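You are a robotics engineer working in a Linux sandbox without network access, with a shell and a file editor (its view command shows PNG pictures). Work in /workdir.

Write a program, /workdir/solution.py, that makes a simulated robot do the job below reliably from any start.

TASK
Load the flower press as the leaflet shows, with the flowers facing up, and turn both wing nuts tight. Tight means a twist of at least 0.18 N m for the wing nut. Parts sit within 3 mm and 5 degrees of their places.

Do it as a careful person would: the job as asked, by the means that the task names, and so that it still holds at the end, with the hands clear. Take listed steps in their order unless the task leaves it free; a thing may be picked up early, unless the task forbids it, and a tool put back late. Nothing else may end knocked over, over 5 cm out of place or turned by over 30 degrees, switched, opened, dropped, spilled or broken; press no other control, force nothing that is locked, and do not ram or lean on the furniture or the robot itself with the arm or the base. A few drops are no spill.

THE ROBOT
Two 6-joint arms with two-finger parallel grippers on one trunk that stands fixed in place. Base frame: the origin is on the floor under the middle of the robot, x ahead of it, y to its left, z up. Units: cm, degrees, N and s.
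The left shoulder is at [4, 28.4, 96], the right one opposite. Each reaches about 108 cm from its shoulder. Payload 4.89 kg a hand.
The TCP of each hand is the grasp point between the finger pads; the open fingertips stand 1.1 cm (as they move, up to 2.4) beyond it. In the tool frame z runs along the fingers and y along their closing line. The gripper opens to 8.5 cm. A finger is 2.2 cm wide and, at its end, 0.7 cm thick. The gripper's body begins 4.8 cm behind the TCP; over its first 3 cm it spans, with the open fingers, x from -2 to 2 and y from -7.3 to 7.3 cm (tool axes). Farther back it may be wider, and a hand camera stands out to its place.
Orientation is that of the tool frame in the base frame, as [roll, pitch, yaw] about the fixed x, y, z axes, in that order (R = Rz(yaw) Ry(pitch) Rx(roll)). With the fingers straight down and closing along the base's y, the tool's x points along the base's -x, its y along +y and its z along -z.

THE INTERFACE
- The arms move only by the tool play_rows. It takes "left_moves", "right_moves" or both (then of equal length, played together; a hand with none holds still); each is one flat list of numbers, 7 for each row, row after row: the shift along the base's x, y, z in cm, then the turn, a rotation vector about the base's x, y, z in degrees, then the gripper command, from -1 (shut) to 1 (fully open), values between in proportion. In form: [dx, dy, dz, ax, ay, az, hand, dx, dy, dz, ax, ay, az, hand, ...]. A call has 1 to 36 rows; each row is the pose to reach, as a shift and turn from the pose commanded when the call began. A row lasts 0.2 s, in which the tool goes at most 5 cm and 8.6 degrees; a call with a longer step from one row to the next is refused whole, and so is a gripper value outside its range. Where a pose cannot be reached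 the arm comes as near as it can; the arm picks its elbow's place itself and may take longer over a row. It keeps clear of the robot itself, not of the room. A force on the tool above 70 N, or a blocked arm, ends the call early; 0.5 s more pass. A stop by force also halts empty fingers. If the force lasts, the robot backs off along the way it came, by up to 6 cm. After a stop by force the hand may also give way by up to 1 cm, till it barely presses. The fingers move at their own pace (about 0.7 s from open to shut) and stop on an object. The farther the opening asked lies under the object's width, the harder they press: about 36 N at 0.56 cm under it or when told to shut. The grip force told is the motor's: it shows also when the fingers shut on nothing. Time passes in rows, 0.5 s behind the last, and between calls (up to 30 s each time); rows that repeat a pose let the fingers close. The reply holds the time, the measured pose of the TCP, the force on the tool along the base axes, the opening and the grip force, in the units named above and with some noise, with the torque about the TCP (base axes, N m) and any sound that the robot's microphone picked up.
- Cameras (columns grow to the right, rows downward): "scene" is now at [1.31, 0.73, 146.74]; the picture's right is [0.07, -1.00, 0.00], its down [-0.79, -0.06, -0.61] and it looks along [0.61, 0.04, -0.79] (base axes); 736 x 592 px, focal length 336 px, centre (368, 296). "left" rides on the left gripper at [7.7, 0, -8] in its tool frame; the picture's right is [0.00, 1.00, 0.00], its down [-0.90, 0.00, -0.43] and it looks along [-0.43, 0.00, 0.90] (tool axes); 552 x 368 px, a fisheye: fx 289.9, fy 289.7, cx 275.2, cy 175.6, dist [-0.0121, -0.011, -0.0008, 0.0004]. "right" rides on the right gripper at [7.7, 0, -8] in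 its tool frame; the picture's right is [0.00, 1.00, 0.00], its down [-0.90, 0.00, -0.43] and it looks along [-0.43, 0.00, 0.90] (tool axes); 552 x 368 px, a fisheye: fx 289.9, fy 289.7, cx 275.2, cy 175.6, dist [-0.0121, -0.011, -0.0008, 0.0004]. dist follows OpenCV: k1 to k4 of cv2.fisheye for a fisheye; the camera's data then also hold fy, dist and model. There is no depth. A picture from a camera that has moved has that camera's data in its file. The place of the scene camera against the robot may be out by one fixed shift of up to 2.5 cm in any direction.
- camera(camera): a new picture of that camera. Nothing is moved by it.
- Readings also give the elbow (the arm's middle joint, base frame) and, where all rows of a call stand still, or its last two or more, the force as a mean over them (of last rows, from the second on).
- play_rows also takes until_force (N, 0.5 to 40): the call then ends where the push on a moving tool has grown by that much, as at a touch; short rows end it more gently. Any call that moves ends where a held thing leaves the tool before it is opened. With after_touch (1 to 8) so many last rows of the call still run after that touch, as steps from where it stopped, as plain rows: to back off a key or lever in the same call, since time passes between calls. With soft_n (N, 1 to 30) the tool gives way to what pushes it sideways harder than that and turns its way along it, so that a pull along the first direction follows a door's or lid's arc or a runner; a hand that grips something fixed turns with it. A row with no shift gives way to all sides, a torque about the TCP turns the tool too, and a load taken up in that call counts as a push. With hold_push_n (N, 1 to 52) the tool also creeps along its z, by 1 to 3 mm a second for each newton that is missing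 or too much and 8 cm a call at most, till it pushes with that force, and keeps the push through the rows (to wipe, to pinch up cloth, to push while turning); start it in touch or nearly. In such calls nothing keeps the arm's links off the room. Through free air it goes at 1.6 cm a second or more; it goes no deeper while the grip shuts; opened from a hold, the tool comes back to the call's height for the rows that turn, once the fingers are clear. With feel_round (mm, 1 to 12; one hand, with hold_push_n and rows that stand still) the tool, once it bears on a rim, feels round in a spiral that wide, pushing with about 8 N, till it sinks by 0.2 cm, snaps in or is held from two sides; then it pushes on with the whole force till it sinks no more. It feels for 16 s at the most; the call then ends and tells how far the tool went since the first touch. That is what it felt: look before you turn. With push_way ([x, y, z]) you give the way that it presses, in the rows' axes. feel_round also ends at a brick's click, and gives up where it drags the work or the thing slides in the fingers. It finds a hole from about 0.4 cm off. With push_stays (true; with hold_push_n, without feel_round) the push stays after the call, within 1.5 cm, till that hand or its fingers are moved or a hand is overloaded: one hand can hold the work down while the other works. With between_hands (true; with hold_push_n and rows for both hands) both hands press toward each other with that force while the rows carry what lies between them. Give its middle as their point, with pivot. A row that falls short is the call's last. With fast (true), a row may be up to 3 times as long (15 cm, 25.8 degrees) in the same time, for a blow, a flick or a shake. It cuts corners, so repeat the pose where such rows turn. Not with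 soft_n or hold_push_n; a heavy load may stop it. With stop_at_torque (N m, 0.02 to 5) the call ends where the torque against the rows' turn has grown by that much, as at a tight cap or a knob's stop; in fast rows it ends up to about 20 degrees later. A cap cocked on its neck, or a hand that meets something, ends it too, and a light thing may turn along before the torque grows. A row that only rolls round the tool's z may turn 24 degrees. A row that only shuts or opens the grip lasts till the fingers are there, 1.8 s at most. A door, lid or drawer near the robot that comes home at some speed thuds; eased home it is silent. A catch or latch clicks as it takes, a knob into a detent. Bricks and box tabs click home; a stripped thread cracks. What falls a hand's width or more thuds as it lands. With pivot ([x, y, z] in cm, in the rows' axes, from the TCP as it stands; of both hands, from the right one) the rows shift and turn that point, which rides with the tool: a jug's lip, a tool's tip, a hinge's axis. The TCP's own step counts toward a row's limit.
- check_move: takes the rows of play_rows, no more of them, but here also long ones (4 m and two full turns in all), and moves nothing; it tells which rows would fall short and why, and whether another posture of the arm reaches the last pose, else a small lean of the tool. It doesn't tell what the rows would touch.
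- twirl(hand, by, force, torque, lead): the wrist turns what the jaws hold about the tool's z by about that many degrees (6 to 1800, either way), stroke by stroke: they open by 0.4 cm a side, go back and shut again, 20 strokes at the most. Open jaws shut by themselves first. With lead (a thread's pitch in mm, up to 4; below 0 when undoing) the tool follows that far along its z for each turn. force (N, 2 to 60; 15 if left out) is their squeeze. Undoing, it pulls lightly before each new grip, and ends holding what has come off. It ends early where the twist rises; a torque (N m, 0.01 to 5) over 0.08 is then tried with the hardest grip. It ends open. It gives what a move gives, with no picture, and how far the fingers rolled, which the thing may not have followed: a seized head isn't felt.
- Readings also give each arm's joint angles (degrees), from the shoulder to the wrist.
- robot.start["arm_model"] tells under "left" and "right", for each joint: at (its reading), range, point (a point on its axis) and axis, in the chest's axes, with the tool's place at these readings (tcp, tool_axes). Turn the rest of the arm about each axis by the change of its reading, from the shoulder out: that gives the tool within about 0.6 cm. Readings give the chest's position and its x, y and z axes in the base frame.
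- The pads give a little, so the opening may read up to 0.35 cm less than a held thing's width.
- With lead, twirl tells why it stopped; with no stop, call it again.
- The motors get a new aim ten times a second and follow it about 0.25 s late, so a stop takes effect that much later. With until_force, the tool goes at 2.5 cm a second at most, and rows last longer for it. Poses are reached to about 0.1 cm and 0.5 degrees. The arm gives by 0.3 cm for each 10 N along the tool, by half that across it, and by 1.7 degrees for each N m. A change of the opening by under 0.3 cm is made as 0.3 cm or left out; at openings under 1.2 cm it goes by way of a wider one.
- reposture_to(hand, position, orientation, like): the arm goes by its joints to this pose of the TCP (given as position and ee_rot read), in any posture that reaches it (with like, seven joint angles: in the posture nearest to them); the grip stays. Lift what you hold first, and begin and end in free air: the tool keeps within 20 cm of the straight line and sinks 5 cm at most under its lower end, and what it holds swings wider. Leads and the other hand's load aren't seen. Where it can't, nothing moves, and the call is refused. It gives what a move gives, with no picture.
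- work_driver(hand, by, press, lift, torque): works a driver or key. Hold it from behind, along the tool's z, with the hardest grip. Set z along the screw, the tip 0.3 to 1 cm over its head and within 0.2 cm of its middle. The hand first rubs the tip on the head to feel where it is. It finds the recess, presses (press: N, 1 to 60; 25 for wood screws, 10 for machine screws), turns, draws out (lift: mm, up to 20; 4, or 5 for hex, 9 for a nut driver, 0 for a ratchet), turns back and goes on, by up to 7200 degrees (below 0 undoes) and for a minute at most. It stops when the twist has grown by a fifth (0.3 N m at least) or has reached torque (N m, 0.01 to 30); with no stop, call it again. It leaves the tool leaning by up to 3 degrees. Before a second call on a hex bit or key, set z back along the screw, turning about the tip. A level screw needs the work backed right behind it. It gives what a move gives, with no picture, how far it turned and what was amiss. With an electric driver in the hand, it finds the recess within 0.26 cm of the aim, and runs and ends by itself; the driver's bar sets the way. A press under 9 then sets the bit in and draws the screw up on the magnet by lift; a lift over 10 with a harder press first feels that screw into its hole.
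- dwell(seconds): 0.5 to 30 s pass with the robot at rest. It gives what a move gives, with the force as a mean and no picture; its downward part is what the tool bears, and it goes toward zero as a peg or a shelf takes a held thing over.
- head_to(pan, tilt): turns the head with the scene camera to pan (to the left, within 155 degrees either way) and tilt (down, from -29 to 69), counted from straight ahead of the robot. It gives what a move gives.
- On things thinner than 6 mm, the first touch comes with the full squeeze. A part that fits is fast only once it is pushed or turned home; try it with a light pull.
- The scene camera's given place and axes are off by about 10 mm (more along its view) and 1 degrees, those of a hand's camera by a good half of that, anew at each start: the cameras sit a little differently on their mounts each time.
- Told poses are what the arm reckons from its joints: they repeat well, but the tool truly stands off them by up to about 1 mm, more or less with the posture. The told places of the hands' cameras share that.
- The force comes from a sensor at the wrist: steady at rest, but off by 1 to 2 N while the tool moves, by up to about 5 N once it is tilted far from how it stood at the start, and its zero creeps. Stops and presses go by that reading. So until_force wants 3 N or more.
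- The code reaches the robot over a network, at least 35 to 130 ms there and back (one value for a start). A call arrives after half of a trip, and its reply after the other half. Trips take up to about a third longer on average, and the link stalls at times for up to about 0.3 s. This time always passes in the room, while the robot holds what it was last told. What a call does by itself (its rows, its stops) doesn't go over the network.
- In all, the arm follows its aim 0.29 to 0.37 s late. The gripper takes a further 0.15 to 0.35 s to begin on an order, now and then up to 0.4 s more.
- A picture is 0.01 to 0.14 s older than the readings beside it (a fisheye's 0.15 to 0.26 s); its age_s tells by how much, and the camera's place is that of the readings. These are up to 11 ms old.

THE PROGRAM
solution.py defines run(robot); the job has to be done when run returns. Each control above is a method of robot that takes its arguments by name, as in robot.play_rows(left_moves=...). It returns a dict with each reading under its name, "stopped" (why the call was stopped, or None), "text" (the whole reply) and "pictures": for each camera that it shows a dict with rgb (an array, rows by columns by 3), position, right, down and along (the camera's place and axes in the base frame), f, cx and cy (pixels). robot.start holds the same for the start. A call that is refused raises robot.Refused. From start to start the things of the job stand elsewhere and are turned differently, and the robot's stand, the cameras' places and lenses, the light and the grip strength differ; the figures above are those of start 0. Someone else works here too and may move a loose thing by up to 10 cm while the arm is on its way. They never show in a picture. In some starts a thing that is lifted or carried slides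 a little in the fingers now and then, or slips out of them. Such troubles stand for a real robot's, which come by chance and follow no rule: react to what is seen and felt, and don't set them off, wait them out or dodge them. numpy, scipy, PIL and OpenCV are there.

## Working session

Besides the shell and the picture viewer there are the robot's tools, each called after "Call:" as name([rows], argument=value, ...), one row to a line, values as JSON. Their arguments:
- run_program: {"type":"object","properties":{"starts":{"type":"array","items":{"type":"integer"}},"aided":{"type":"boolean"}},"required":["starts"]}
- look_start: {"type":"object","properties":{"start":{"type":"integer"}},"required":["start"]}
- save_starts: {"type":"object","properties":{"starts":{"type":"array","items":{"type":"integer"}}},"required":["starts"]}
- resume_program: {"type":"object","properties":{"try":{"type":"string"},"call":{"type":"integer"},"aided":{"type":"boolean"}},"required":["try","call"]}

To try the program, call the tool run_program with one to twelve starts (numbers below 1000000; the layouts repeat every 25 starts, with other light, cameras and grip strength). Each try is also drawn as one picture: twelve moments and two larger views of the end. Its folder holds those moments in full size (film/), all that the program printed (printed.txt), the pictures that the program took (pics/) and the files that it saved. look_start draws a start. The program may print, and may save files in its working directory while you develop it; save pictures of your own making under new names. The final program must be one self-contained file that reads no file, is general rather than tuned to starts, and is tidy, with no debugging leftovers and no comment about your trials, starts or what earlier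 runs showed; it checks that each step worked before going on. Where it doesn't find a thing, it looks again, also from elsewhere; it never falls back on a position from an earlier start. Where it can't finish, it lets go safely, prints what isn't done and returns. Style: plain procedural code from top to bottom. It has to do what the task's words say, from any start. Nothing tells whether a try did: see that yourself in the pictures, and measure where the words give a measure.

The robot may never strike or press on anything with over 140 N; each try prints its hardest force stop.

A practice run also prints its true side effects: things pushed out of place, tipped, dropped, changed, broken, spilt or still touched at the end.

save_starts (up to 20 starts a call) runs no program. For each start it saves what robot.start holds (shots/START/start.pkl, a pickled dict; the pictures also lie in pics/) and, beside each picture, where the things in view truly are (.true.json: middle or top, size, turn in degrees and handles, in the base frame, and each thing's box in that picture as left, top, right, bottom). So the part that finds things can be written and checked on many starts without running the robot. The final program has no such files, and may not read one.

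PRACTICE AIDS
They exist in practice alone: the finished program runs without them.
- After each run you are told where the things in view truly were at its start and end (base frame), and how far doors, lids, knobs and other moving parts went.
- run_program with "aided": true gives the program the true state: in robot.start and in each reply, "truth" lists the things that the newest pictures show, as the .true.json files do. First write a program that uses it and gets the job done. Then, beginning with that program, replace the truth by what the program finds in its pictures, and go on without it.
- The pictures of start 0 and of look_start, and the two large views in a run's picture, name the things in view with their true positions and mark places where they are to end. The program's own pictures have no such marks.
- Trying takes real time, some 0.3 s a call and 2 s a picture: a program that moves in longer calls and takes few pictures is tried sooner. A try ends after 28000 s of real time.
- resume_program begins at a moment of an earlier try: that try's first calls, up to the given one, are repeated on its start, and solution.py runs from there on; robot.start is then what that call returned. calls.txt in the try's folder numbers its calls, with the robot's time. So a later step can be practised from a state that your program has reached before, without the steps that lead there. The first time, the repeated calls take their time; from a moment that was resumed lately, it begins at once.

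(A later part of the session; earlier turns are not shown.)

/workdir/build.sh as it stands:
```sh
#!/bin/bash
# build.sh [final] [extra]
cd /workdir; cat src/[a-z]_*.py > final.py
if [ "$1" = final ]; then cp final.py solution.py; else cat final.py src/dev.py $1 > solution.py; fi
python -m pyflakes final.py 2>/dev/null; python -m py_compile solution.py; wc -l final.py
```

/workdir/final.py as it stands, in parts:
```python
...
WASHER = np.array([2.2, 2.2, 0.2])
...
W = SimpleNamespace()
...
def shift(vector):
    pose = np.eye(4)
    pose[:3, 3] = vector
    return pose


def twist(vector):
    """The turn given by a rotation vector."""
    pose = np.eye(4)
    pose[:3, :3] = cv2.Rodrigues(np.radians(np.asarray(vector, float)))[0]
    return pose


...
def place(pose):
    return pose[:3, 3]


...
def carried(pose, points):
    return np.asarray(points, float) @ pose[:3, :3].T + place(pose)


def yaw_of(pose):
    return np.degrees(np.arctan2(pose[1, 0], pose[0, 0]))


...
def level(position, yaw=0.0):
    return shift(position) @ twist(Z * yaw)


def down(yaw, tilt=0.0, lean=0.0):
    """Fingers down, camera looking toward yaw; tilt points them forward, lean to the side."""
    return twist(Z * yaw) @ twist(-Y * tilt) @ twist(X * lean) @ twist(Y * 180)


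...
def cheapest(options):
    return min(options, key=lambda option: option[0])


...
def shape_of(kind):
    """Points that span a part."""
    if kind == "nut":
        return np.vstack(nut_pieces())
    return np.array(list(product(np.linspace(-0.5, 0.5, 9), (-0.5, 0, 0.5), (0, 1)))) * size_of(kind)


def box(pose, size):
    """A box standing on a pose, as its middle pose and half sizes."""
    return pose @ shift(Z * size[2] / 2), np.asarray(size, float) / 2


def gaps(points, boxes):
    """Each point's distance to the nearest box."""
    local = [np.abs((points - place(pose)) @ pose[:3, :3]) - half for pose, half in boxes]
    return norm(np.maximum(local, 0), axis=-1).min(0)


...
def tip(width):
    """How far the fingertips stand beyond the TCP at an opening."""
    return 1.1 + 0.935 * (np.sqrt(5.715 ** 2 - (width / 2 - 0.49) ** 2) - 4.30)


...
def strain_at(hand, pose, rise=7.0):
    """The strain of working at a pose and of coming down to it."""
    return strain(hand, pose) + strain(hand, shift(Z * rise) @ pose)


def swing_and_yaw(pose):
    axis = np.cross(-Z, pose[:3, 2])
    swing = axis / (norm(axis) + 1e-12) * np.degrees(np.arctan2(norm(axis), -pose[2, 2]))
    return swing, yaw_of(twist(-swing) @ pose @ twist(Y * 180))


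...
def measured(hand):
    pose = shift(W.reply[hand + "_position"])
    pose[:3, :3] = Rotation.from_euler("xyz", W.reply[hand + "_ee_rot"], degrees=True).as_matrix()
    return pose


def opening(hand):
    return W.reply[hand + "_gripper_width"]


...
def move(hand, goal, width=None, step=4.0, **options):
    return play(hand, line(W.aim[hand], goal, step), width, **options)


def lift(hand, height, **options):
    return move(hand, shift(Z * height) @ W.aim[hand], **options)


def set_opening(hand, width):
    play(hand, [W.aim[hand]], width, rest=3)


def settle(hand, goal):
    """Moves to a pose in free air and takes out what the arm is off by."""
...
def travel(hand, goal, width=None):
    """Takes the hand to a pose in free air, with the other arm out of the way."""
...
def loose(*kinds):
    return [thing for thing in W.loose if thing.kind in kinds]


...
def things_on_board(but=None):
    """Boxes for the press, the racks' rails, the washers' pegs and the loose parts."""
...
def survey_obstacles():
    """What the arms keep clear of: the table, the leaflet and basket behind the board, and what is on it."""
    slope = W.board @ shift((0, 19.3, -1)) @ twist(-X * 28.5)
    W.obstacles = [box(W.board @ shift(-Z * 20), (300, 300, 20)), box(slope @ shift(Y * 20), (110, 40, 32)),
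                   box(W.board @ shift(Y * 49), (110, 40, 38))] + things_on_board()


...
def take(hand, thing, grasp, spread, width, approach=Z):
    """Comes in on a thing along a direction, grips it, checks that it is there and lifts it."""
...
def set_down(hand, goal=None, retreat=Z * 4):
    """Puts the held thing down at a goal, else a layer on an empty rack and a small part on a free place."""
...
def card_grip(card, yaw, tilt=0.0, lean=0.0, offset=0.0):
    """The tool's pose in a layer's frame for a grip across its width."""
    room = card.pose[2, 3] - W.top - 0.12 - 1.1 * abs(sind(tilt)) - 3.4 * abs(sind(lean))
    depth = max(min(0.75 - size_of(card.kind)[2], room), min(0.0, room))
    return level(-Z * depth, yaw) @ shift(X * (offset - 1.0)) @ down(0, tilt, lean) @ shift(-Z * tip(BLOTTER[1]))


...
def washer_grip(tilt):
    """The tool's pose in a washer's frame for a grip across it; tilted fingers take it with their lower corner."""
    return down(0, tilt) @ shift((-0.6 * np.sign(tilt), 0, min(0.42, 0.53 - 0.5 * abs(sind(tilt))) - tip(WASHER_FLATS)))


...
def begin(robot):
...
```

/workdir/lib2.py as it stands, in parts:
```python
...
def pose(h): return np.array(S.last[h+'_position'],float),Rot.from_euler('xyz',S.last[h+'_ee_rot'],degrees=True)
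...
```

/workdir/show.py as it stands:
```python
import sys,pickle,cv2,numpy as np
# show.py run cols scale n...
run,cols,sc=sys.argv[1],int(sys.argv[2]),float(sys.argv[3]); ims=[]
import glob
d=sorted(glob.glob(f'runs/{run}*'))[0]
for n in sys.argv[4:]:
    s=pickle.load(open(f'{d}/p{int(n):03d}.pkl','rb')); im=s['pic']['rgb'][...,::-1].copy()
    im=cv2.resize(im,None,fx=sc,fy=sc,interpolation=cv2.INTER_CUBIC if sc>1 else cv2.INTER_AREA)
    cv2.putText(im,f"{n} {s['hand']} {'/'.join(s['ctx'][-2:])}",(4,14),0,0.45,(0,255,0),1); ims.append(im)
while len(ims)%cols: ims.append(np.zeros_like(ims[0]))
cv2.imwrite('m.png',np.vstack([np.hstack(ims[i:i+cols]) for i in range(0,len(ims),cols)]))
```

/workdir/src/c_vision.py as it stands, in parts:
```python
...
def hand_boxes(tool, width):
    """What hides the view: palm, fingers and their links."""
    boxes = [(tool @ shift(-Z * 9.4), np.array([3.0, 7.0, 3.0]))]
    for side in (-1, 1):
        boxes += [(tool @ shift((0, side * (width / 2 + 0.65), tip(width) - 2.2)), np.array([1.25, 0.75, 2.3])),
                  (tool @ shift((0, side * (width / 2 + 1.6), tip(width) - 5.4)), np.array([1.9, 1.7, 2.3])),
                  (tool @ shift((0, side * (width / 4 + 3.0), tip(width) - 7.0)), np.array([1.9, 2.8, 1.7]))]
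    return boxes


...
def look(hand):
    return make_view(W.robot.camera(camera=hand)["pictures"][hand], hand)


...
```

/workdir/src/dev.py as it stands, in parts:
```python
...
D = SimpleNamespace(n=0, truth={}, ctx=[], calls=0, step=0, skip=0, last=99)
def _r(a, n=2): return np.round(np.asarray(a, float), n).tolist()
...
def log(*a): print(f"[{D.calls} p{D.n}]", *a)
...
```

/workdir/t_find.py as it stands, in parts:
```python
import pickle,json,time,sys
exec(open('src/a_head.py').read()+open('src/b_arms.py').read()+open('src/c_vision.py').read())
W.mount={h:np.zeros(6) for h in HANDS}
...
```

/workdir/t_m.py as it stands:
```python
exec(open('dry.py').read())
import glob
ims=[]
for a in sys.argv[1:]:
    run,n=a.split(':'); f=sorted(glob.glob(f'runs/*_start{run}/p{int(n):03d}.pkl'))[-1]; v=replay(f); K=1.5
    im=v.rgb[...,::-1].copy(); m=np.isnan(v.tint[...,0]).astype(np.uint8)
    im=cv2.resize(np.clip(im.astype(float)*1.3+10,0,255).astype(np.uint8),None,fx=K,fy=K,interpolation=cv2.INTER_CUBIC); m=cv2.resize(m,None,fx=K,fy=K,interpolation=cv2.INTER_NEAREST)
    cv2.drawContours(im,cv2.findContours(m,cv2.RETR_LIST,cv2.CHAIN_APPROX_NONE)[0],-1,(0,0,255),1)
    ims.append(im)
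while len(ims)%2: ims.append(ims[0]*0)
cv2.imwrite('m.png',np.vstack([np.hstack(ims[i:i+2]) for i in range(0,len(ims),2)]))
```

View /workdir/m.png

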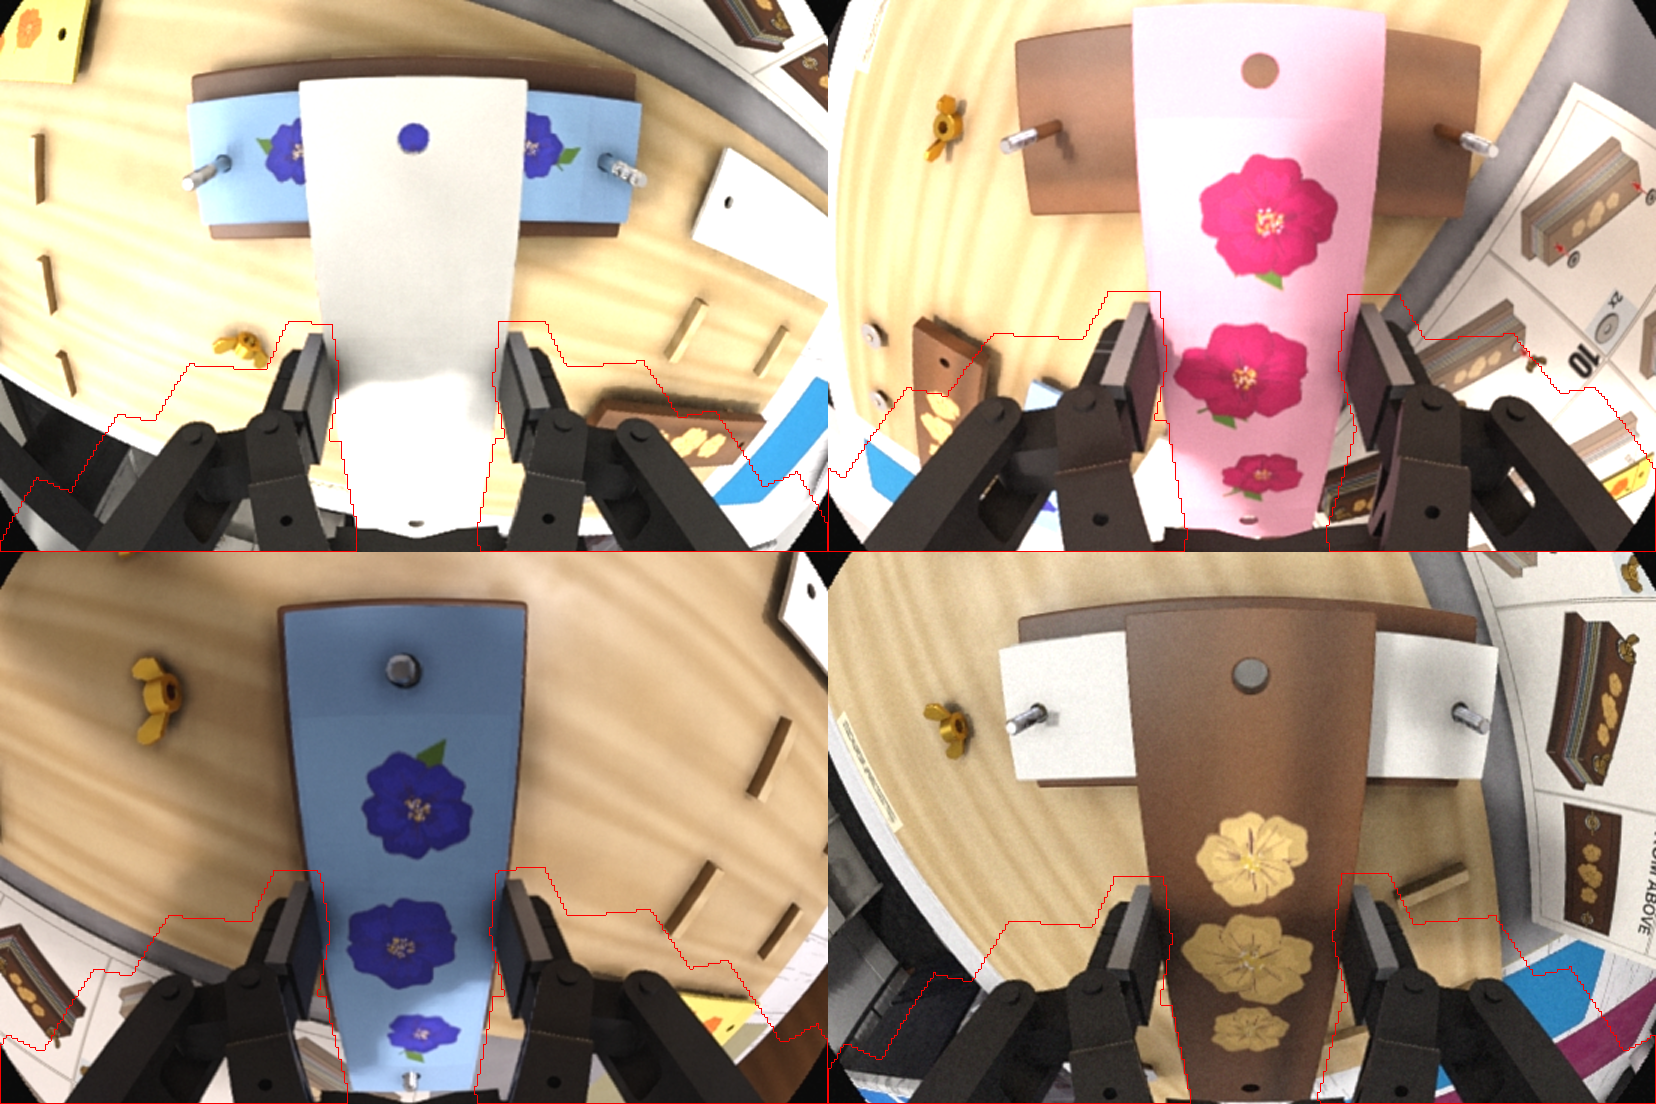

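```bash
cd /workdir && for r in 028 029 030 031; do echo == $r; cut -c1-230 runs/${r}_start0/printed.txt; done; grep -n "washer\|Trying" runs/032_start106/printed.txt | cut -c1-200 | head -50
```

```text
== 028
[6 p0] take right washer w2.2 f35.2 tilt 0 q[7.0, 40.0, 0.0, 87.0, 127.0, 90.0, 7.0]
[6 p0] took [72.51, -20.16, 81.0] [1.3, 0.9, -0.2] 2.2 35.2 [([72.6, -20.1, 78.9], 0), ([78.1, -25.8, 75.9], 0)]
[11 p0] put [64.99, -12.73, 81.49] [0.3, 0.8, -1.2] 3.15 0.0 [([65.1, -12.7, 75.1], 0), ([78.1, -25.8, 75.9], 0)]
[13 p0] --- lift 0.11 [65.09, -12.74, 78.04] [0.7, 0.7, -0.1] 3.15 0.0 [([65.1, -12.7, 75.1], 0), ([78.1, -25.8, 75.9], 0)]
[14 p0] touch True [65.1, -12.71, 77.29] [-0.1, 0.0, 0.5] 3.15 0.1 [([65.1, -12.7, 75.1], 0), ([78.1, -25.8, 75.9], 0)]
[15 p0] eased [65.09, -12.7, 77.39] [0.5, 0.0, -0.2] 3.15 0.0 [([65.1, -12.7, 75.1], 0), ([78.1, -25.8, 75.9], 0)]
[16 p0] shut [65.12, -12.72, 77.57] [-0.5, 0.4, 3.9] 1.37 0.1 [([65.1, -12.7, 75.1], 0), ([78.1, -25.8, 75.9], 0)]
[18 p1] lifted [65.11, -12.71, 78.87] [0.4, 0.9, 0.0] 1.37 0.0 [([65.1, -12.7, 75.1], 0), ([78.1, -25.8, 75.9], 0)]
[23 p1] --- lift 0.04 [65.12, -12.67, 78.04] [0.3, 0.9, 0.4] 3.15 0.2 [([65.1, -12.7, 75.1], 0), ([78.1, -25.8, 75.9], 0)]
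[24 p1] touch True [65.11, -12.68, 77.3] [1.0, -0.1, 1.3] 3.15 0.1 [([65.1, -12.7, 75.1], 0), ([78.1, -25.8, 75.9], 0)]
[25 p1] eased [65.12, -12.68, 77.3] [0.7, 0.3, 1.0] 3.15 0.1 [([65.1, -12.7, 75.1], 0), ([78.1, -25.8, 75.9], 0)]
[26 p1] shut [65.14, -12.68, 77.56] [-0.2, 0.2, 6.1] 1.37 0.1 [([65.1, -12.6, 75.1], 0), ([78.1, -25.8, 75.9], 0)]
[28 p2] lifted [65.13, -12.7, 78.84] [0.4, 1.3, -0.5] 1.37 0.0 [([65.1, -12.6, 75.1], 0), ([78.1, -25.8, 75.9], 0)]
[35 p2] --- lift 0.0 [65.1, -12.57, 78.05] [0.4, 0.5, 0.0] 3.15 0.0 [([65.1, -12.6, 75.1], 0), ([78.1, -25.8, 75.9], 0)]
[36 p2] touch True [65.1, -12.58, 77.29] [0.3, -0.1, 1.0] 3.15 0.1 [([65.1, -12.6, 75.1], 0), ([78.1, -25.8, 75.9], 0)]
[37 p2] eased [65.1, -12.57, 77.29] [0.5, 0.4, 0.1] 3.15 0.1 [([65.1, -12.6, 75.1], 0), ([78.1, -25.8, 75.9], 0)]
[38 p2] shut [65.09, -12.5, 77.57] [0.1, 2.0, 6.7] 1.37 0.0 [([65.2, -12.5, 75.1], 0), ([78.1, -25.8, 75.9], 0)]
[40 p3] lifted [65.07, -12.67, 78.77] [0.7, 1.0, 0.0] 1.37 0.0 [([65.1, -12.5, 75.1], 0), ([78.1, -25.8, 75.9], 0)]
[45 p3] --- push 3 [65.08, -12.22, 78.01] [0.8, 0.3, 0.1] 3.15 0.0 [([65.1, -12.2, 75.1], 0), ([78.1, -25.8, 75.9], 0)]
[46 p3] touch True [65.06, -12.23, 77.3] [0.2, 1.1, 0.9] 3.15 0.1 [([65.1, -12.2, 75.1], 0), ([78.1, -25.8, 75.9], 0)]
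[47 p3] pushed [65.06, -12.23, 77.3] [-0.1, 0.6, 2.4] 3.15 0.1 [([65.1, -12.2, 75.1], 0), ([78.1, -25.8, 75.9], 0)]
[48 p3] shut [65.05, -12.22, 77.59] [-0.6, 0.8, 3.1] 1.37 0.1 [([65.1, -12.1, 75.1], 0), ([78.1, -25.8, 75.9], 0)]
[50 p4] lifted [65.04, -12.24, 79.0] [0.2, 1.2, -0.2] 1.37 0.0 [([65.1, -12.1, 75.1], 0), ([78.1, -25.8, 75.9], 0)]
[55 p4] --- push 8 [65.09, -12.13, 78.0] [0.6, 0.3, 0.4] 3.15 0.0 [([65.1, -12.1, 75.1], 0), ([78.1, -25.8, 75.9], 0)]
[56 p4] touch True [65.1, -12.13, 77.31] [0.2, -0.1, 0.0] 3.15 0.0 [([65.1, -12.1, 75.1], 0), ([78.1, -25.8, 75.9], 0)]
[57 p4] pushed [65.12, -12.05, 77.27] [-1.6, -0.3, 7.1] 3.19 0.8 [([65.1, -12.1, 75.1], 0), ([78.1, -25.8, 75.9], 0)]
[58 p4] shut [65.16, -11.98, 77.55] [0.7, 1.5, 7.5] 1.23 1.3 [([65.1, -12.0, 75.1], 0), ([78.2, -25.8, 75.9], 0)]
[60 p5] lifted [65.05, -12.05, 78.65] [0.0, 0.5, -0.2] 1.52 0.0 [([65.1, -12.0, 75.1], 0), ([78.2, -25.8, 75.9], 0)]
[68 p5] --- lift -0.15 [65.12, -12.12, 78.06] [0.1, 0.7, 0.4] 3.25 0.2 [([65.1, -12.1, 75.1], 0), ([78.2, -25.8, 75.9], 0)]
[69 p5] touch True [65.11, -12.14, 77.29] [0.9, 1.2, 0.9] 3.25 0.1 [([65.1, -12.1, 75.1], 0), ([78.2, -25.8, 75.9], 0)]
[70 p5] eased [65.11, -12.14, 77.29] [0.4, 1.0, 3.6] 3.25 0.1 [([65.1, -12.1, 75.1], 0), ([78.2, -25.8, 75.9], 0)]
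[71 p5] shut [65.16, -12.11, 77.54] [-1.3, 1.9, 10.3] 1.41 0.1 [([65.2, -12.1, 75.1], 0), ([78.2, -25.8, 75.9], 0)]
[73 p6] lifted [65.02, -12.11, 78.63] [0.2, 0.7, -0.1] 1.44 0.1 [([65.1, -12.1, 75.1], 0), ([78.2, -25.8, 75.9], 0)]
[76 p6] real time 241 cpu 1
== 029
[6 p0] take right washer w2.2 f35.2 tilt 0 q[7.0, 40.0, 0.0, 87.0, 127.0, 90.0, 7.0]
[6 p0] took [72.51, -20.16, 81.0] [1.3, 0.9, -0.2] 2.2 35.2 [([72.6, -20.1, 78.9], 0)]
[11 p0] put [65.02, -12.74, 81.51] [0.6, 0.7, -0.9] 3.15 0.0 [([65.1, -12.7, 75.1], 0)]
[15 p0] --- 2.1 4 0
[17 p0] pushed [65.07, -12.61, 77.31] [-0.1, -0.2, 3.0] 2.75 0.0 [([65.1, -12.7, 75.1], 0)]
[18 p0] shut [65.15, -12.63, 77.49] [-0.8, 0.4, 6.0] 2.17 0.1 [([65.1, -12.6, 75.2], 7)]
[19 p0] eased [65.16, -12.59, 77.48] [0.1, 1.5, 1.8] 2.17 0.6 [([65.1, -12.2, 75.8], 43)]
[21 p1] lifted [65.08, -12.64, 78.92] [0.4, 0.7, -0.6] 2.13 0.0 [([65.1, -12.6, 75.1], 0)]
[27 p2] --- 2.0 10 0
[29 p2] pushed [65.12, -12.63, 77.3] [-0.9, 0.2, 7.6] 2.83 0.2 [([65.1, -12.6, 75.1], 0)]
[30 p2] shut [65.16, -12.6, 77.51] [-1.9, -0.4, 11.2] 1.92 2.3 [([65.1, -12.6, 75.1], 0)]
[31 p2] eased [65.18, -12.59, 77.53] [-0.2, 0.0, 2.7] 1.88 1.3 [([65.1, -12.6, 75.1], 0)]
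[33 p3] lifted [65.16, -12.61, 78.89] [0.6, 0.6, -0.2] 1.84 0.0 [([65.1, -12.6, 75.1], 0)]
[39 p4] --- 2.0 25 0
[41 p4] pushed [65.08, -12.57, 77.31] [-3.9, -0.5, 15.9] 2.89 1.2 [([65.1, -12.6, 75.1], 0)]
[42 p4] shut [65.23, -12.57, 77.5] [-3.2, 0.6, 19.6] 1.73 1.2 [([65.2, -12.6, 75.1], 0)]
[43 p4] STOP stopped in row 11 (right hand): the held thing left the tool; the commanded pose is now the measured one
[43 p4] stopped in row 11 (right hand): the held thing left the tool; the commanded pose is now the measured one
[48 p5] --- 1.8 25 0
[50 p5] pushed [65.06, -12.5, 77.3] [-4.0, 0.0, 16.4] 2.89 2.2 [([65.1, -12.5, 75.1], 0)]
[51 p5] shut [65.14, -12.42, 77.53] [-4.6, 1.2, 21.5] 1.67 4.8 [([65.1, -12.4, 75.1], 0)]
[52 p5] eased [65.14, -12.47, 77.56] [1.2, 0.8, 4.1] 1.56 1.0 [([65.1, -12.4, 75.1], 0)]
[53 p5] STOP stopped in row 3 (right hand): the held thing left the tool; the commanded pose is now the measured one
[53 p5] stopped in row 3 (right hand): the held thing left the tool; the commanded pose is now the measured one
[58 p6] --- 2.0 6 14
[60 p6] pushed [63.93, -12.39, 77.5] [-1.1, -1.7, 4.1] 2.79 0.0 [([65.1, -12.4, 75.1], 0)]
[61 p6] shut [63.91, -12.34, 77.54] [-1.1, 1.0, 5.3] 1.96 0.1 [([65.1, -12.4, 75.1], 0)]
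[62 p6] eased [63.91, -12.36, 77.54] [-0.3, 0.0, 0.1] 1.99 0.2 [([65.1, -12.4, 75.1], 0)]
[64 p7] lifted [63.92, -12.46, 79.13] [0.0, -0.1, 0.0] 1.99 0.0 [([65.1, -12.4, 75.1], 0)]
[73 p8] --- 1.4 40 0
[75 p8] pushed [65.13, -12.34, 77.31] [-7.0, -1.6, 28.6] 2.6 6.9 [([65.1, -12.4, 75.1], 0)]
[76 p8] shut [65.26, -12.34, 77.55] [-3.5, -2.0, 30.0] 1.27 6.2 [([65.2, -12.3, 75.1], 0)]
[77 p8] STOP stopped in row 14 (right hand): the held thing left the tool; the commanded pose is now the measured one
[77 p8] stopped in row 14 (right hand): the held thing left the tool; the commanded pose is now the measured one
[80 p9] real time 307 cpu 1
== 030
[4 p0] touch 2.2 74.97
[11 p1] tips 0.75 ask 1.4 -> w1.31 f6.1 rise 0.26 F5.6 | lifted 1.44 0.0 [72.6, -22.0, 75.1] 0
[22 p3] tips 0.78 ask 1.4 -> w1.44 f0.1 rise 0.00 F0.0 | lifted 1.44 0.0 [72.6, -22.0, 75.1] 0
[32 p5] tips 0.88 ask 1.4 -> w1.44 f0.1 rise 0.00 F0.0 | lifted 1.44 0.0 [72.6, -22.0, 75.1] 0
[42 p7] tips 0.93 ask 1.4 -> w1.44 f0.0 rise 0.01 F0.1 | lifted 1.44 0.0 [72.6, -22.0, 75.1] 0
[51 p8] take right washer w2.2 f35.1 tilt 0 q[2.0, 44.0, 0.0, 78.0, 123.0, 90.0, 2.0]
[52 p8] STOP stopped in row 8 (right hand): the held thing left the tool; the commanded pose is now the measured one
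[52 p8] real time 93 cpu 1
Traceback (most recent call last):
  File "solution.py", line 1797, in run
    try: _run(Spy(robot))
         ~~~~^^^^^^^^^^^^
  File "solution.py", line 1823, in _run
    take(h,w,w.pose@washer_grip(0),3.2,2.2); set_down(h,level(spot,0)); c=spot
                                             ~~~~~~~~^^^^^^^^^^^^^^^^^
  File "solution.py", line 1755, in g
    try: r = f(*a, **k)
             ~^^^^^^^^^
  File "solution.py", line 1072, in set_down
    travel(hand, shift(Z * 2) @ goal @ inv(thing.grip))
    ~~~~~~^^^^^^^^^^^^^^^^^^^^^^^^^^^^^^^^^^^^^^^^^^^^^
  File "solution.py", line 391, in travel
    play(hand, route(hand, goal, W.width[hand] if width is None else width), width)
    ~~~~^^^^^^^^^^^^^^^^^^^^^^^^^^^^^^^^^^^^^^^^^^^^^^^^^^^^^^^^^^^^^^^^^^^^^^^^^^^
  File "solution.py", line 350, in play
    raise Trouble(stopped or f"the {hand} arm fell short")
<run_path>.Trouble: stopped in row 8 (right hand): the held thing left the tool; the commanded pose is now the measured one
== 031
[4 p0] touch 2.2 74.97
[10 p0] take right washer w2.03 f35.7 tilt 0 q[7.0, 40.0, 0.0, 87.0, 127.0, 90.0, -60.0]
[24 p1] {'name': 'washer', 'centre': [60.7, -15.0, 75.0], 'size': [2.2, 2.2, 0.2], 'yaw': -67.0, 'tilt': 0, 'foot_top_z': [74.9, 75.2]} [ 10.51938675 -16.68650071   0.        ]
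[30 p2] tips -0.44 ask 1.4 -> w1.99 f35.5 rise 0.00 F1.5 | lifted 1.99 35.4 [60.7, -15.0, 75.8] 0
[39 p3] take right washer w2.2 f34.7 tilt 0 q[2.0, 44.0, 0.0, 78.0, 123.0, 90.0, -42.0]
[51 p4] {'name': 'washer', 'centre': [66.4, -20.7, 75.0], 'size': [2.2, 2.2, 0.2], 'yaw': -45.0, 'tilt': 0, 'foot_top_z': [74.9, 75.2]} [ 18.58040405 -16.68650071   0.        ]
[57 p5] tips -0.49 ask 1.4 -> w1.37 f0.2 rise 0.01 F-0.4 | lifted 1.37 0.1 [67.4, -19.8, 75.1] 0
[68 p6] take right blue w5.4 f34.7 tilt 0 q[11.0, 63.0, 0.0, 42.0, 106.0, 90.0, -124.0]
[88 p7] tips 0.15 ask 4.6 -> w4.81 f1.9 rise -0.02 F8.1 | lifted 4.6 0.0 [70.4, -10.9, 75.2] 0
[103 p8] STOP stopped in row 3 (right hand): the held thing left the tool; the commanded pose is now the measured one
[103 p8] tips -0.06 ask 4.6 -> w4.48 f2.9 rise 0.55 F14.6 stopped in row 3 (right hand): the held thing left the tool; the commanded pose is now the measured one
[113 p9] STOP stopped in row 3 (right hand): the held thing left the tool; the commanded pose is now the measured one
[113 p9] tips 0.02 ask 5.2 -> w5.07 f6.6 rise 0.39 F11.4 stopped in row 3 (right hand): the held thing left the tool; the commanded pose is now the measured one
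[124 p11] tips -0.02 ask 5.25 -> w5.11 f3.4 rise 0.29 F8.4 | lifted 5.32 0.0 [71.2, -11.6, 75.2] 0
[128 p12] real time 495 cpu 2
22:Trying again: stopped in row 5 (left hand): the held thing left the tool; the commanded pose is now the measured one
38:Trying again: stopped in row 6 (left hand): the held thing left the tool; the commanded pose is now the measured one
52:[232 p54] find_small [('washer', [81.7, -22.5, 75.5]), ('washer', [76.0, -16.7, 75.5]), ('nut', [63.1, 3.8, 74.7]), ('nut', [62.7, 8.9, 74.7])]
53:[236 p56] sight_washer right True [76.01, -16.66, 75.75] y0.00 t0.0 T[76.0, -16.6, 75.9] y-45.0 t0
54:[242 p56] take right washer w2.04 f38.3 tilt 14 q[10.0, 52.0, 0.0, 62.0, 100.0, 93.0, -11.0]
55:[244 p57] check_grip washer d[-0.11, 0.01, 0.1] [0.0, 0.0, 0.0] world [73.76, 8.42, 83.63] y-119.43 t13.8 T[73.8, 8.5, 83.8] y173.0 t14
56:[249 p57] thread_washer done T[83.7, 9.8, 80.5] y177.0 t0
57:[254 p59] sight_washer right True [83.7, 9.72, 80.43] y0.00 t0.0 T[83.7, 9.8, 80.5] y177.0 t0
58:[254 p59] fit_washer -1 -> True at 648.8
59:[254 p59] find_small [('washer', [81.7, -22.5, 75.5]), ('nut', [63.1, 3.8, 74.7]), ('nut', [62.7, 8.9, 74.7])]
60:[258 p61] sight_washer right True [81.69, -22.31, 75.72] y0.00 t0.0 T[81.7, -22.3, 75.9] y-45.0 t0
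61:[263 p61] take right washer w1.99 f39.2 tilt 0 q[5.0, 50.0, 0.0, 68.0, 118.0, 90.0, -17.0]
62:[265 p62] check_grip washer d[-0.01, 0.0, 0.0] [-0.0, 0.1, 0.0] world [74.14, 9.03, 83.75] y-119.40 t0.4 T[74.1, 9.1, 83.9] y173.0 t0
63:[271 p63] check_grip washer d[0.01, 0.0, 0.0] [0.0, 0.1, -0.0] world [74.15, 9.01, 83.75] y-119.40 t0.2 T[74.1, 9.0, 83.9] y173.0 t0
64:[276 p63] thread_washer done T[69.8, 17.6, 81.1] y171.0 t33
65:[281 p65] sight_washer right True [69.81, 17.52, 81.02] y-0.36 t14.1 T[69.8, 17.6, 81.1] y171.0 t33
66:[281 p65] fit_washer 1 -> False at 706.1
67:[281 p65] find_small [('nut', [63.1, 3.8, 74.7]), ('nut', [62.7, 8.9, 74.7]), ('washer', [69.8, 17.5, 81.0])]
68:[287 p67] sight_washer left True [69.75, 17.51, 80.94] y-4.49 t30.1 T[69.8, 17.6, 81.1] y171.0 t33
69:Trying again: the fingers met something on the way to the washer
71:[295 p67] find_small [('nut', [63.1, 3.8, 74.7]), ('nut', [62.7, 8.9, 74.7]), ('washer', [69.7, 17.5, 80.9])]
72:[299 p69] sight_washer left True [69.74, 17.5, 81.0] y16.59 t31.7 T[69.8, 17.6, 81.1] y171.0 t32
73:Trying again: the fingers met something on the way to the washer
75:[305 p69] find_small [('nut', [63.1, 3.8, 74.7]), ('nut', [62.7, 8.9, 74.7]), ('washer', [69.7, 17.5, 81.0])]
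76:[309 p71] sight_washer left True [69.75, 17.51, 81.0] y-5.25 t31.3 T[69.8, 17.6, 81.1] y171.0 t32
77:Trying again: the fingers met something on the way to the washer
79:[316 p71] find_small [('nut', [63.1, 3.8, 74.7]), ('nut', [62.7, 8.9, 74.7]), ('washer', [69.7, 17.5, 81.0])]
80:[320 p73] sight_washer left True [69.76, 17.51, 80.96] y-24.61 t31.6 T[69.8, 17.6, 81.1] y171.0 t32
81:Trying again: the fingers did not get hold of the washer
83:[329 p73] find_small [('nut', [63.1, 3.8, 74.7]), ('nut', [62.7, 8.9, 74.7]), ('washer', [69.8, 17.5, 81.0])]
84:[333 p75] sight_washer left True [69.7, 17.5, 80.39] y43.17 t11.7 T[69.7, 17.5, 80.5] y175.0 t0
85:Trying again: the fingers met something on the way to the washer
87:[340 p75] find_small [('nut', [63.1, 3.8, 74.7]), ('nut', [62.7, 8.9, 74.7]), ('washer', [69.7, 17.5, 80.4])]
88:[344 p77] sight_washer left True [69.73, 17.48, 80.4] y0.00 t0.0 T[69.7, 17.5, 80.5] y175.0 t0
89:[344 p77] fit_washer 1 -> True at 842.2
```

```bash
cd /workdir && python - <<'E'
import re
def sub(f,a,b):
    s=open(f).read(); assert s.count(a)==1,(f,a,s.count(a)); open(f,'w').write(s.replace(a,b))
sub('src/c_vision.py','boxes = [(tool @ shift(-Z * 9.4), np.array([3.0, 7.0, 3.0]))]','boxes = [(tool @ shift(-Z * 9.4), np.array([3.0, 7.0, 3.0])), (tool @ shift(-Z * 6.0), np.array([2.0, 7.0, 1.3]))]')
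E
./build.sh; python t_m.py 106:36 100:20 103:29 102:46
cat > x_flat.py <<'E'
def tr(name): return [t for t in D.truth if t['name']==name]
def _run(robot):
    begin(robot); D.truth=robot.start['truth']; h='right'
    pl=tr('press plate')[0]; W.board=level((*pl['centre'][:2],75),pl['yaw'])@shift((-26.5,4.1,0))
    b=tr('press base')[0]; W.base=level((*b['centre'][:2],75),b['yaw'])
    W.loose=[SimpleNamespace(kind='nut',pose=shift(np.array(t['centre'])-Z*.8)) for t in tr('wing nut')]; survey_obstacles()
    log([(t['name'],_r(carried(inv(W.board),t['centre']),1)) for t in D.truth if 'nut' in t['name'] or 'base' in t['name']])
    def touch(p,width):
        g=level((*p[:2],75),0)@down(0)@shift(-Z*tip(width))
        travel(h,shift(Z*1.5)@g,width); settle(h,shift(Z*.6)@g); move(h,shift(-Z*.6)@g,step=0.05,until_force=4)
        z=measured(h)[2,3]-tip(opening(h)); log('touch',width,round(z,3)); lift(h,2); return z
    spots=carried(W.board,list(product(np.arange(0,19,2),np.arange(-12,0,2),[0]))); spot=spots[gaps(spots,things_on_board()).argmax()]
    z0=touch(spot,2.2); by=yaw_of(W.board)
    def now(name,c): return min(tr(name),key=lambda t:norm(np.array(t['centre'])-c))
    def attempt(c,zt,width,ask,yaw,name='washer',spread=None,force=None):
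        g=level((*c[:2],zt),yaw)@down(0)@shift(-Z*tip(width))
        travel(h,shift(Z*2.5)@g,spread); settle(h,shift(Z*.3)@g); settle(h,g); z=measured(h)[2,3]
        if force:
            W.reply=robot.twirl(hand=h,by=ask,force=force,lead=-0.1); log(W.reply['text'][:420].replace('\n',' | ') if force==3 else W.reply['stopped']); W.width[h]=opening(h); W.aim[h]=measured(h)
        else: set_opening(h,ask)
        m=f"tips {z-tip(width)-z0:.2f} ask {ask} force {force} -> w{opening(h)} f{W.reply[h+'_gripper_force']} rise {measured(h)[2,3]-z:.2f} F{W.reply[h+'_force'][2]}"
        try:
            lift(h,0.8); look(h); t=now(name,c); log(m,'| lifted',opening(h),W.reply[h+'_gripper_force'],t['centre'],t['tilt'],t['yaw']); move(h,shift(Z*.03)@g@twist(Z*0))
        except Trouble as e: log(m,e)
        set_opening(h,spread+.3); lift(h,2); look(h)
        return np.array(now(name,c)['centre'])
    if int(robot.start['pictures']['left']['f']*100)%2==MODE or 1:
        w=SimpleNamespace(kind='washer',pose=level(carried(W.board,(22.5,-12,.8)),by+90+22.5),lost=False)
        take(h,w,w.pose@washer_grip(0),3.2,2.05)
        set_down(h,level(spot,0)); W.loose=loose('nut'); survey_obstacles(); look(h); c=np.array(now('washer',spot)['centre']); log(now('washer',spot))
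        for ask,force in ((60,3),(60,6),(2.0,None),(1.9,None),(60,12)):
            yaw=(now('washer',c)['yaw']+22.5+22.5)%45-22.5
            c=attempt(c,z0+0.03,2.05,ask,yaw,'washer',2.6,force)
    card=SimpleNamespace(kind='blue',pose=W.board@shift((26.5,4.3,1)),lost=False)
    take(h,card,card.pose@card_grip(card,180),7.2,5.4); c=carried(W.board,(26,-13,0)); goal=W.board@shift((26.5,8.5,0))
    places=[(-gaps(carried(p,shape_of('blue')*(1,1.8,0)),things_on_board()+[box(shift(now('washer',spot)['centre']),WASHER)]).min(),p) for x,y,a in product(range(-4,14,2),range(-12,0,2),range(0,180,30)) for p in [W.board@level((x,y,0),a)] if np.abs(carried(inv(W.board)@p,shape_of('blue'))[:,1]).max()<17 and np.isfinite(strain_at(h,p@inv(card.grip)))]
    cost,goal=cheapest(places); log('room',cost); set_down(h,goal); W.loose=loose('nut'); survey_obstacles(); yaw=swing_and_yaw(W.aim[h])[1]; look(h); c=np.array(now('blue flower blotter',place(goal))['centre'])
    for d,ask,force in ((0.03,4.6,None),(0.03,5.3,None),(0.03,5.15,None),(0.03,20,6)): c=attempt(c,z0+d,5.4,ask,yaw,'blue flower blotter',6.0,force)
MODE=0
E
./build.sh x_flat.py
```

```text
1779 final.py
1779 final.py
```

Call:
run_program(starts=[0], aided=true)

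```text
start 0: the program crashed; ended at 199 s after 127 calls; force stops 0; side effects: none; picture: runs/033_start0/film.png
truly, at the start (base frame, cm): press base middle [68.2, 9.6, 78.2], turned -107.0 degrees; pink flower blotter middle [43.4, 20.1, 76.2], turned -45.0 degrees; plain blotter middle [49.3, 26.0, 76.2], turned -45.0 degrees; blue flower blotter middle [86.8, -11.4, 76.2], turned -45.0 degrees; plain blotter middle [37.5, 14.1, 76.2], turned -45.0 degrees; yellow flower blotter middle [55.3, 32.0, 76.3], turned -45.0 degrees; plain blotter middle [92.8, -5.5, 76.3], turned -45.0 degrees; press plate middle [80.9, -17.4, 76.6], turned -45.0 degrees; washer middle [72.5, -20.1, 75.9], turned -45.0 degrees; washer middle [78.1, -25.8, 75.9], turned -45.0 degrees; wing nut middle [56.2, 2.5, 75.9], turned -45.0 degrees; wing nut middle [63.3, -4.6, 75.9], turned -45.0 degrees; flower pressing board middle [65.1, 4.3, 75.1], turned -45.0 degrees; grey silicone mat middle [72.9, 8.9, 74.1], turned -135.0 degrees; stencil wallet middle [77.4, 49.9, 90.7], turned -135.0 degrees; cling film box middle [67.8, 60.0, 93.2], turned -135.0 degrees
truly, at the end (base frame, cm): press base middle [68.2, 9.6, 78.2], turned -107.0 degrees; pink flower blotter middle [43.4, 20.1, 76.2], turned -45.0 degrees; plain blotter middle [49.3, 26.0, 76.2], turned -45.0 degrees; blue flower blotter middle [69.5, -8.4, 77.3], turned -32.0 degrees; plain blotter middle [37.5, 14.1, 76.2], turned -45.0 degrees; yellow flower blotter middle [55.3, 32.0, 76.3], turned -45.0 degrees; plain blotter middle [92.8, -5.5, 76.3], turned -45.0 degrees; press plate middle [80.9, -17.3, 76.6], turned -46.0 degrees; washer middle [69.2, -18.0, 75.1], turned -114.0 degrees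; washer middle [78.2, -25.8, 75.9], turned -45.0 degrees; wing nut middle [56.2, 2.5, 75.9], turned -45.0 degrees; wing nut middle [63.6, -4.1, 75.9], turned -55.0 degrees; flower pressing board middle [65.1, 4.3, 75.1], turned -45.0 degrees; grey silicone mat middle [72.9, 8.9, 74.1], turned -135.0 degrees; cling film box middle [67.8, 60.0, 93.2], turned -135.0 degrees; flower press leaflet middle [91.5, 19.4, 87.4], turned -45.0 degrees
 jaws are shut, and hold nothing
[33 p3] the jaws are shut, and hold nothing
[35 p4] tips 0.00 ask 60 force 6 -> w0.0 f28.3 rise 0.18 F0.7 | lifted 0.0 29.1 [69.3, -17.7, 75.1] 0 -113.0
[46 p6] tips 0.08 ask 2.0 force None -> w1.99 f0.7 rise -0.04 F1.1 | lifted 1.99 0.0 [69.3, -18.4, 75.1] 0 -113.0
[56 p8] tips 0.05 ask 1.9 force None -> w1.92 f0.1 rise 0.06 F2.5 | lifted 1.88 0.1 [69.3, -18.4, 75.1] 0 -113.0
[64 p9] STOP the grip shut on nothing
[64 p9] the grip shut on nothing
[66 p10] tips 0.05 ask 60 force 12 -> w0.0 f28.2 rise 0.13 F0.6 | lifted 0.0 27.9 [69.2, -18.4, 75.1] 0 -113.0
[75 p11] take right blue w5.4 f35.4 tilt 0 q[11.0, 64.0, 0.0, 41.0, 105.0, 90.0, -124.0]
[75 p11] room -1.3002200671337005
[92 p13] tips 0.01 ask 4.6 force None -> w5.36 f34.9 rise 0.04 F0.6 | lifted 5.36 35.0 [69.5, -8.4, 78.1] 2 -14.0
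[102 p15] tips 0.06 ask 5.3 force None -> w5.36 f1.2 rise 0.01 F0.2 | lifted 5.36 0.9 [69.5, -8.4, 78.1] 2 -15.0
[115 p17] tips 0.01 ask 5.15 force None -> w5.36 f17.2 rise 0.04 F2.8 | lifted 5.36 21.5 [69.5, -8.4, 78.0] 2 -15.0
[123 p18] None
[125 p19] tips 0.01 ask 20 force 6 -> w6.63 f0.0 rise 0.08 F-0.3 | lifted 6.63 0.1 [69.5, -8.4, 77.3] 1 -35.0
[127 p19] STOP stopped in row 4 (right hand): the held thing left the tool; the commanded pose is now the measured one
[127 p19] real time 411 cpu 3
Traceback (most recent call last):
  File "solution.py", line 1857, in run
    try: _run(Spy(robot))
         ~~~~^^^^^^^^^^^^
  File "solution.py", line 1897, in _run
    for d,ask,force in ((0.03,4.6,None),(0.03,5.3,None),(0.03,5.15,None),(0.03,20,6)): c=attempt(c,z0+d,5.4,ask,yaw,'blue flower blotter',6.0,force)
                                                                                         ~~~~~~~^^^^^^^^^^^^^^^^^^^^^^^^^^^^^^^^^^^^^^^^^^^^^^^^^^^^
  File "solution.py", line 1884, in attempt
    set_opening(h,spread+.3); lift(h,2); look(h)
    ~~~~~~~~~~~^^^^^^^^^^^^^
  File "solution.py", line 363, in set_opening
    play(hand, [W.aim[hand]], width, rest=3)
    ~~~~^^^^^^^^^^^^^^^^^^^^^^^^^^^^^^^^^^^^
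  File "solution.py", line 350, in play
    raise Trouble(stopped or f"the {hand} arm fell short")
<run_path>.Trouble: stopped in row 4 (right hand): the held thing left the tool; the commanded pose is now the measured one
```

```bash
cd /workdir && cut -c1-420 runs/033_start0/printed.txt | head -12; grep -n twirl runs/033_start0/trace.txt | cut -c1-300; python show.py 033 3 1 2 3 6 8 13 17 2>&1 | tail -1
```

```text
[0 p0] [('press base', [-1.6, 6.0, 3.2]), ('wing nut', [-5.0, -7.5, 0.9]), ('wing nut', [5.0, -7.5, 0.9])]
[4 p0] touch 2.2 74.96
[11 p0] take right washer w2.03 f36.0 tilt 0 q[7.0, 40.0, 0.0, 87.0, 128.0, 90.0, -61.0]
[18 p1] {'name': 'washer', 'centre': [69.3, -16.9, 75.1], 'size': [2.2, 2.2, 0.2], 'yaw': -112.0, 'tilt': 0, 'foot_top_z': [75.0, 75.2]}
[22 p1] STOP the jaws are shut, and hold nothing
[22 p1] clock: 45.9 | left_position: [43.99, 63.99, 116.02] | left_ee_rot: [-179.8, 0.0, -140.1] | left_force: [0.5, -0.5, -0.4] | left_mean force: [0.58, -0.34, -0.3] | left_ft_torque: [0.07, 0.04, 0.01] | left_gripper_width: 8.51 | left_gripper_force: 0.1 | left_joint angles: [-47.9, -9.9, 0.0, 96.5, 86.5, 89.8, -8.0] | left_elbow: [1.59, 36.12, 137.91] | right_position: [69.31, -16.88, 77.55] | right_ee_rot: [-179
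[24 p2] tips -0.01 ask 60 force 3 -> w0.0 f26.6 rise 0.20 F0.4 | lifted 0.0 26.5 [69.3, -17.0, 75.1] 0 -113.0
[33 p3] STOP the jaws are shut, and hold nothing
[33 p3] the jaws are shut, and hold nothing
[35 p4] tips 0.00 ask 60 force 6 -> w0.0 f28.3 rise 0.18 F0.7 | lifted 0.0 29.1 [69.3, -17.7, 75.1] 0 -113.0
[46 p6] tips 0.08 ask 2.0 force None -> w1.99 f0.7 rise -0.04 F1.1 | lifted 1.99 0.0 [69.3, -18.4, 75.1] 0 -113.0
[56 p8] tips 0.05 ask 1.9 force None -> w1.92 f0.1 rise 0.06 F2.5 | lifted 1.88 0.1 [69.3, -18.4, 75.1] 0 -113.0
```

View /workdir/m.png

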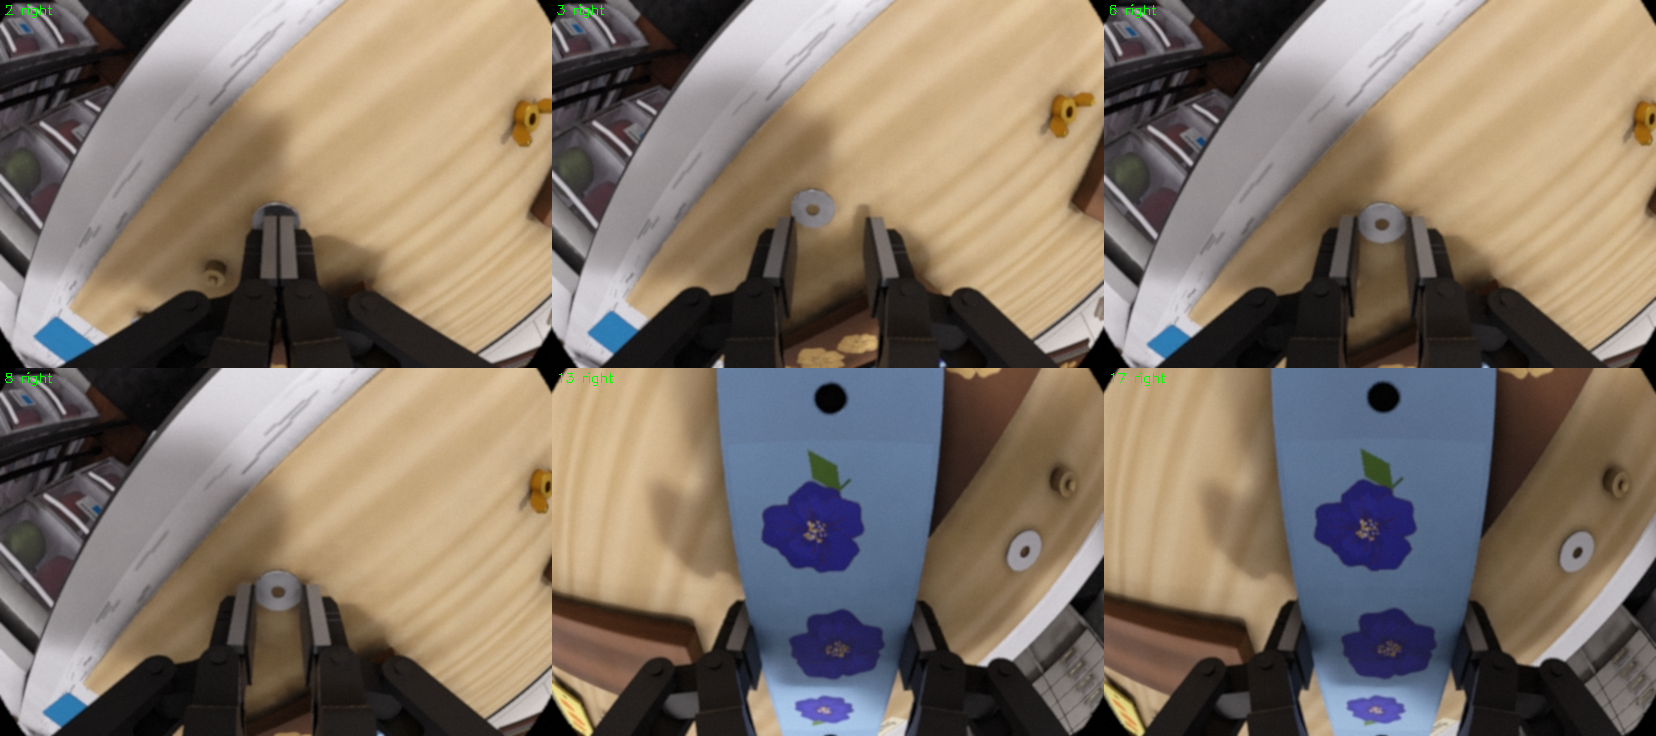

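Call:
save_starts(starts=[25,50])

```text
shots/25: start.pkl, pics/000_scene.true.json, pics/000_right.true.json, pics/000_left.true.json
shots/50: start.pkl, pics/000_scene.true.json, pics/000_right.true.json, pics/000_left.true.json
```

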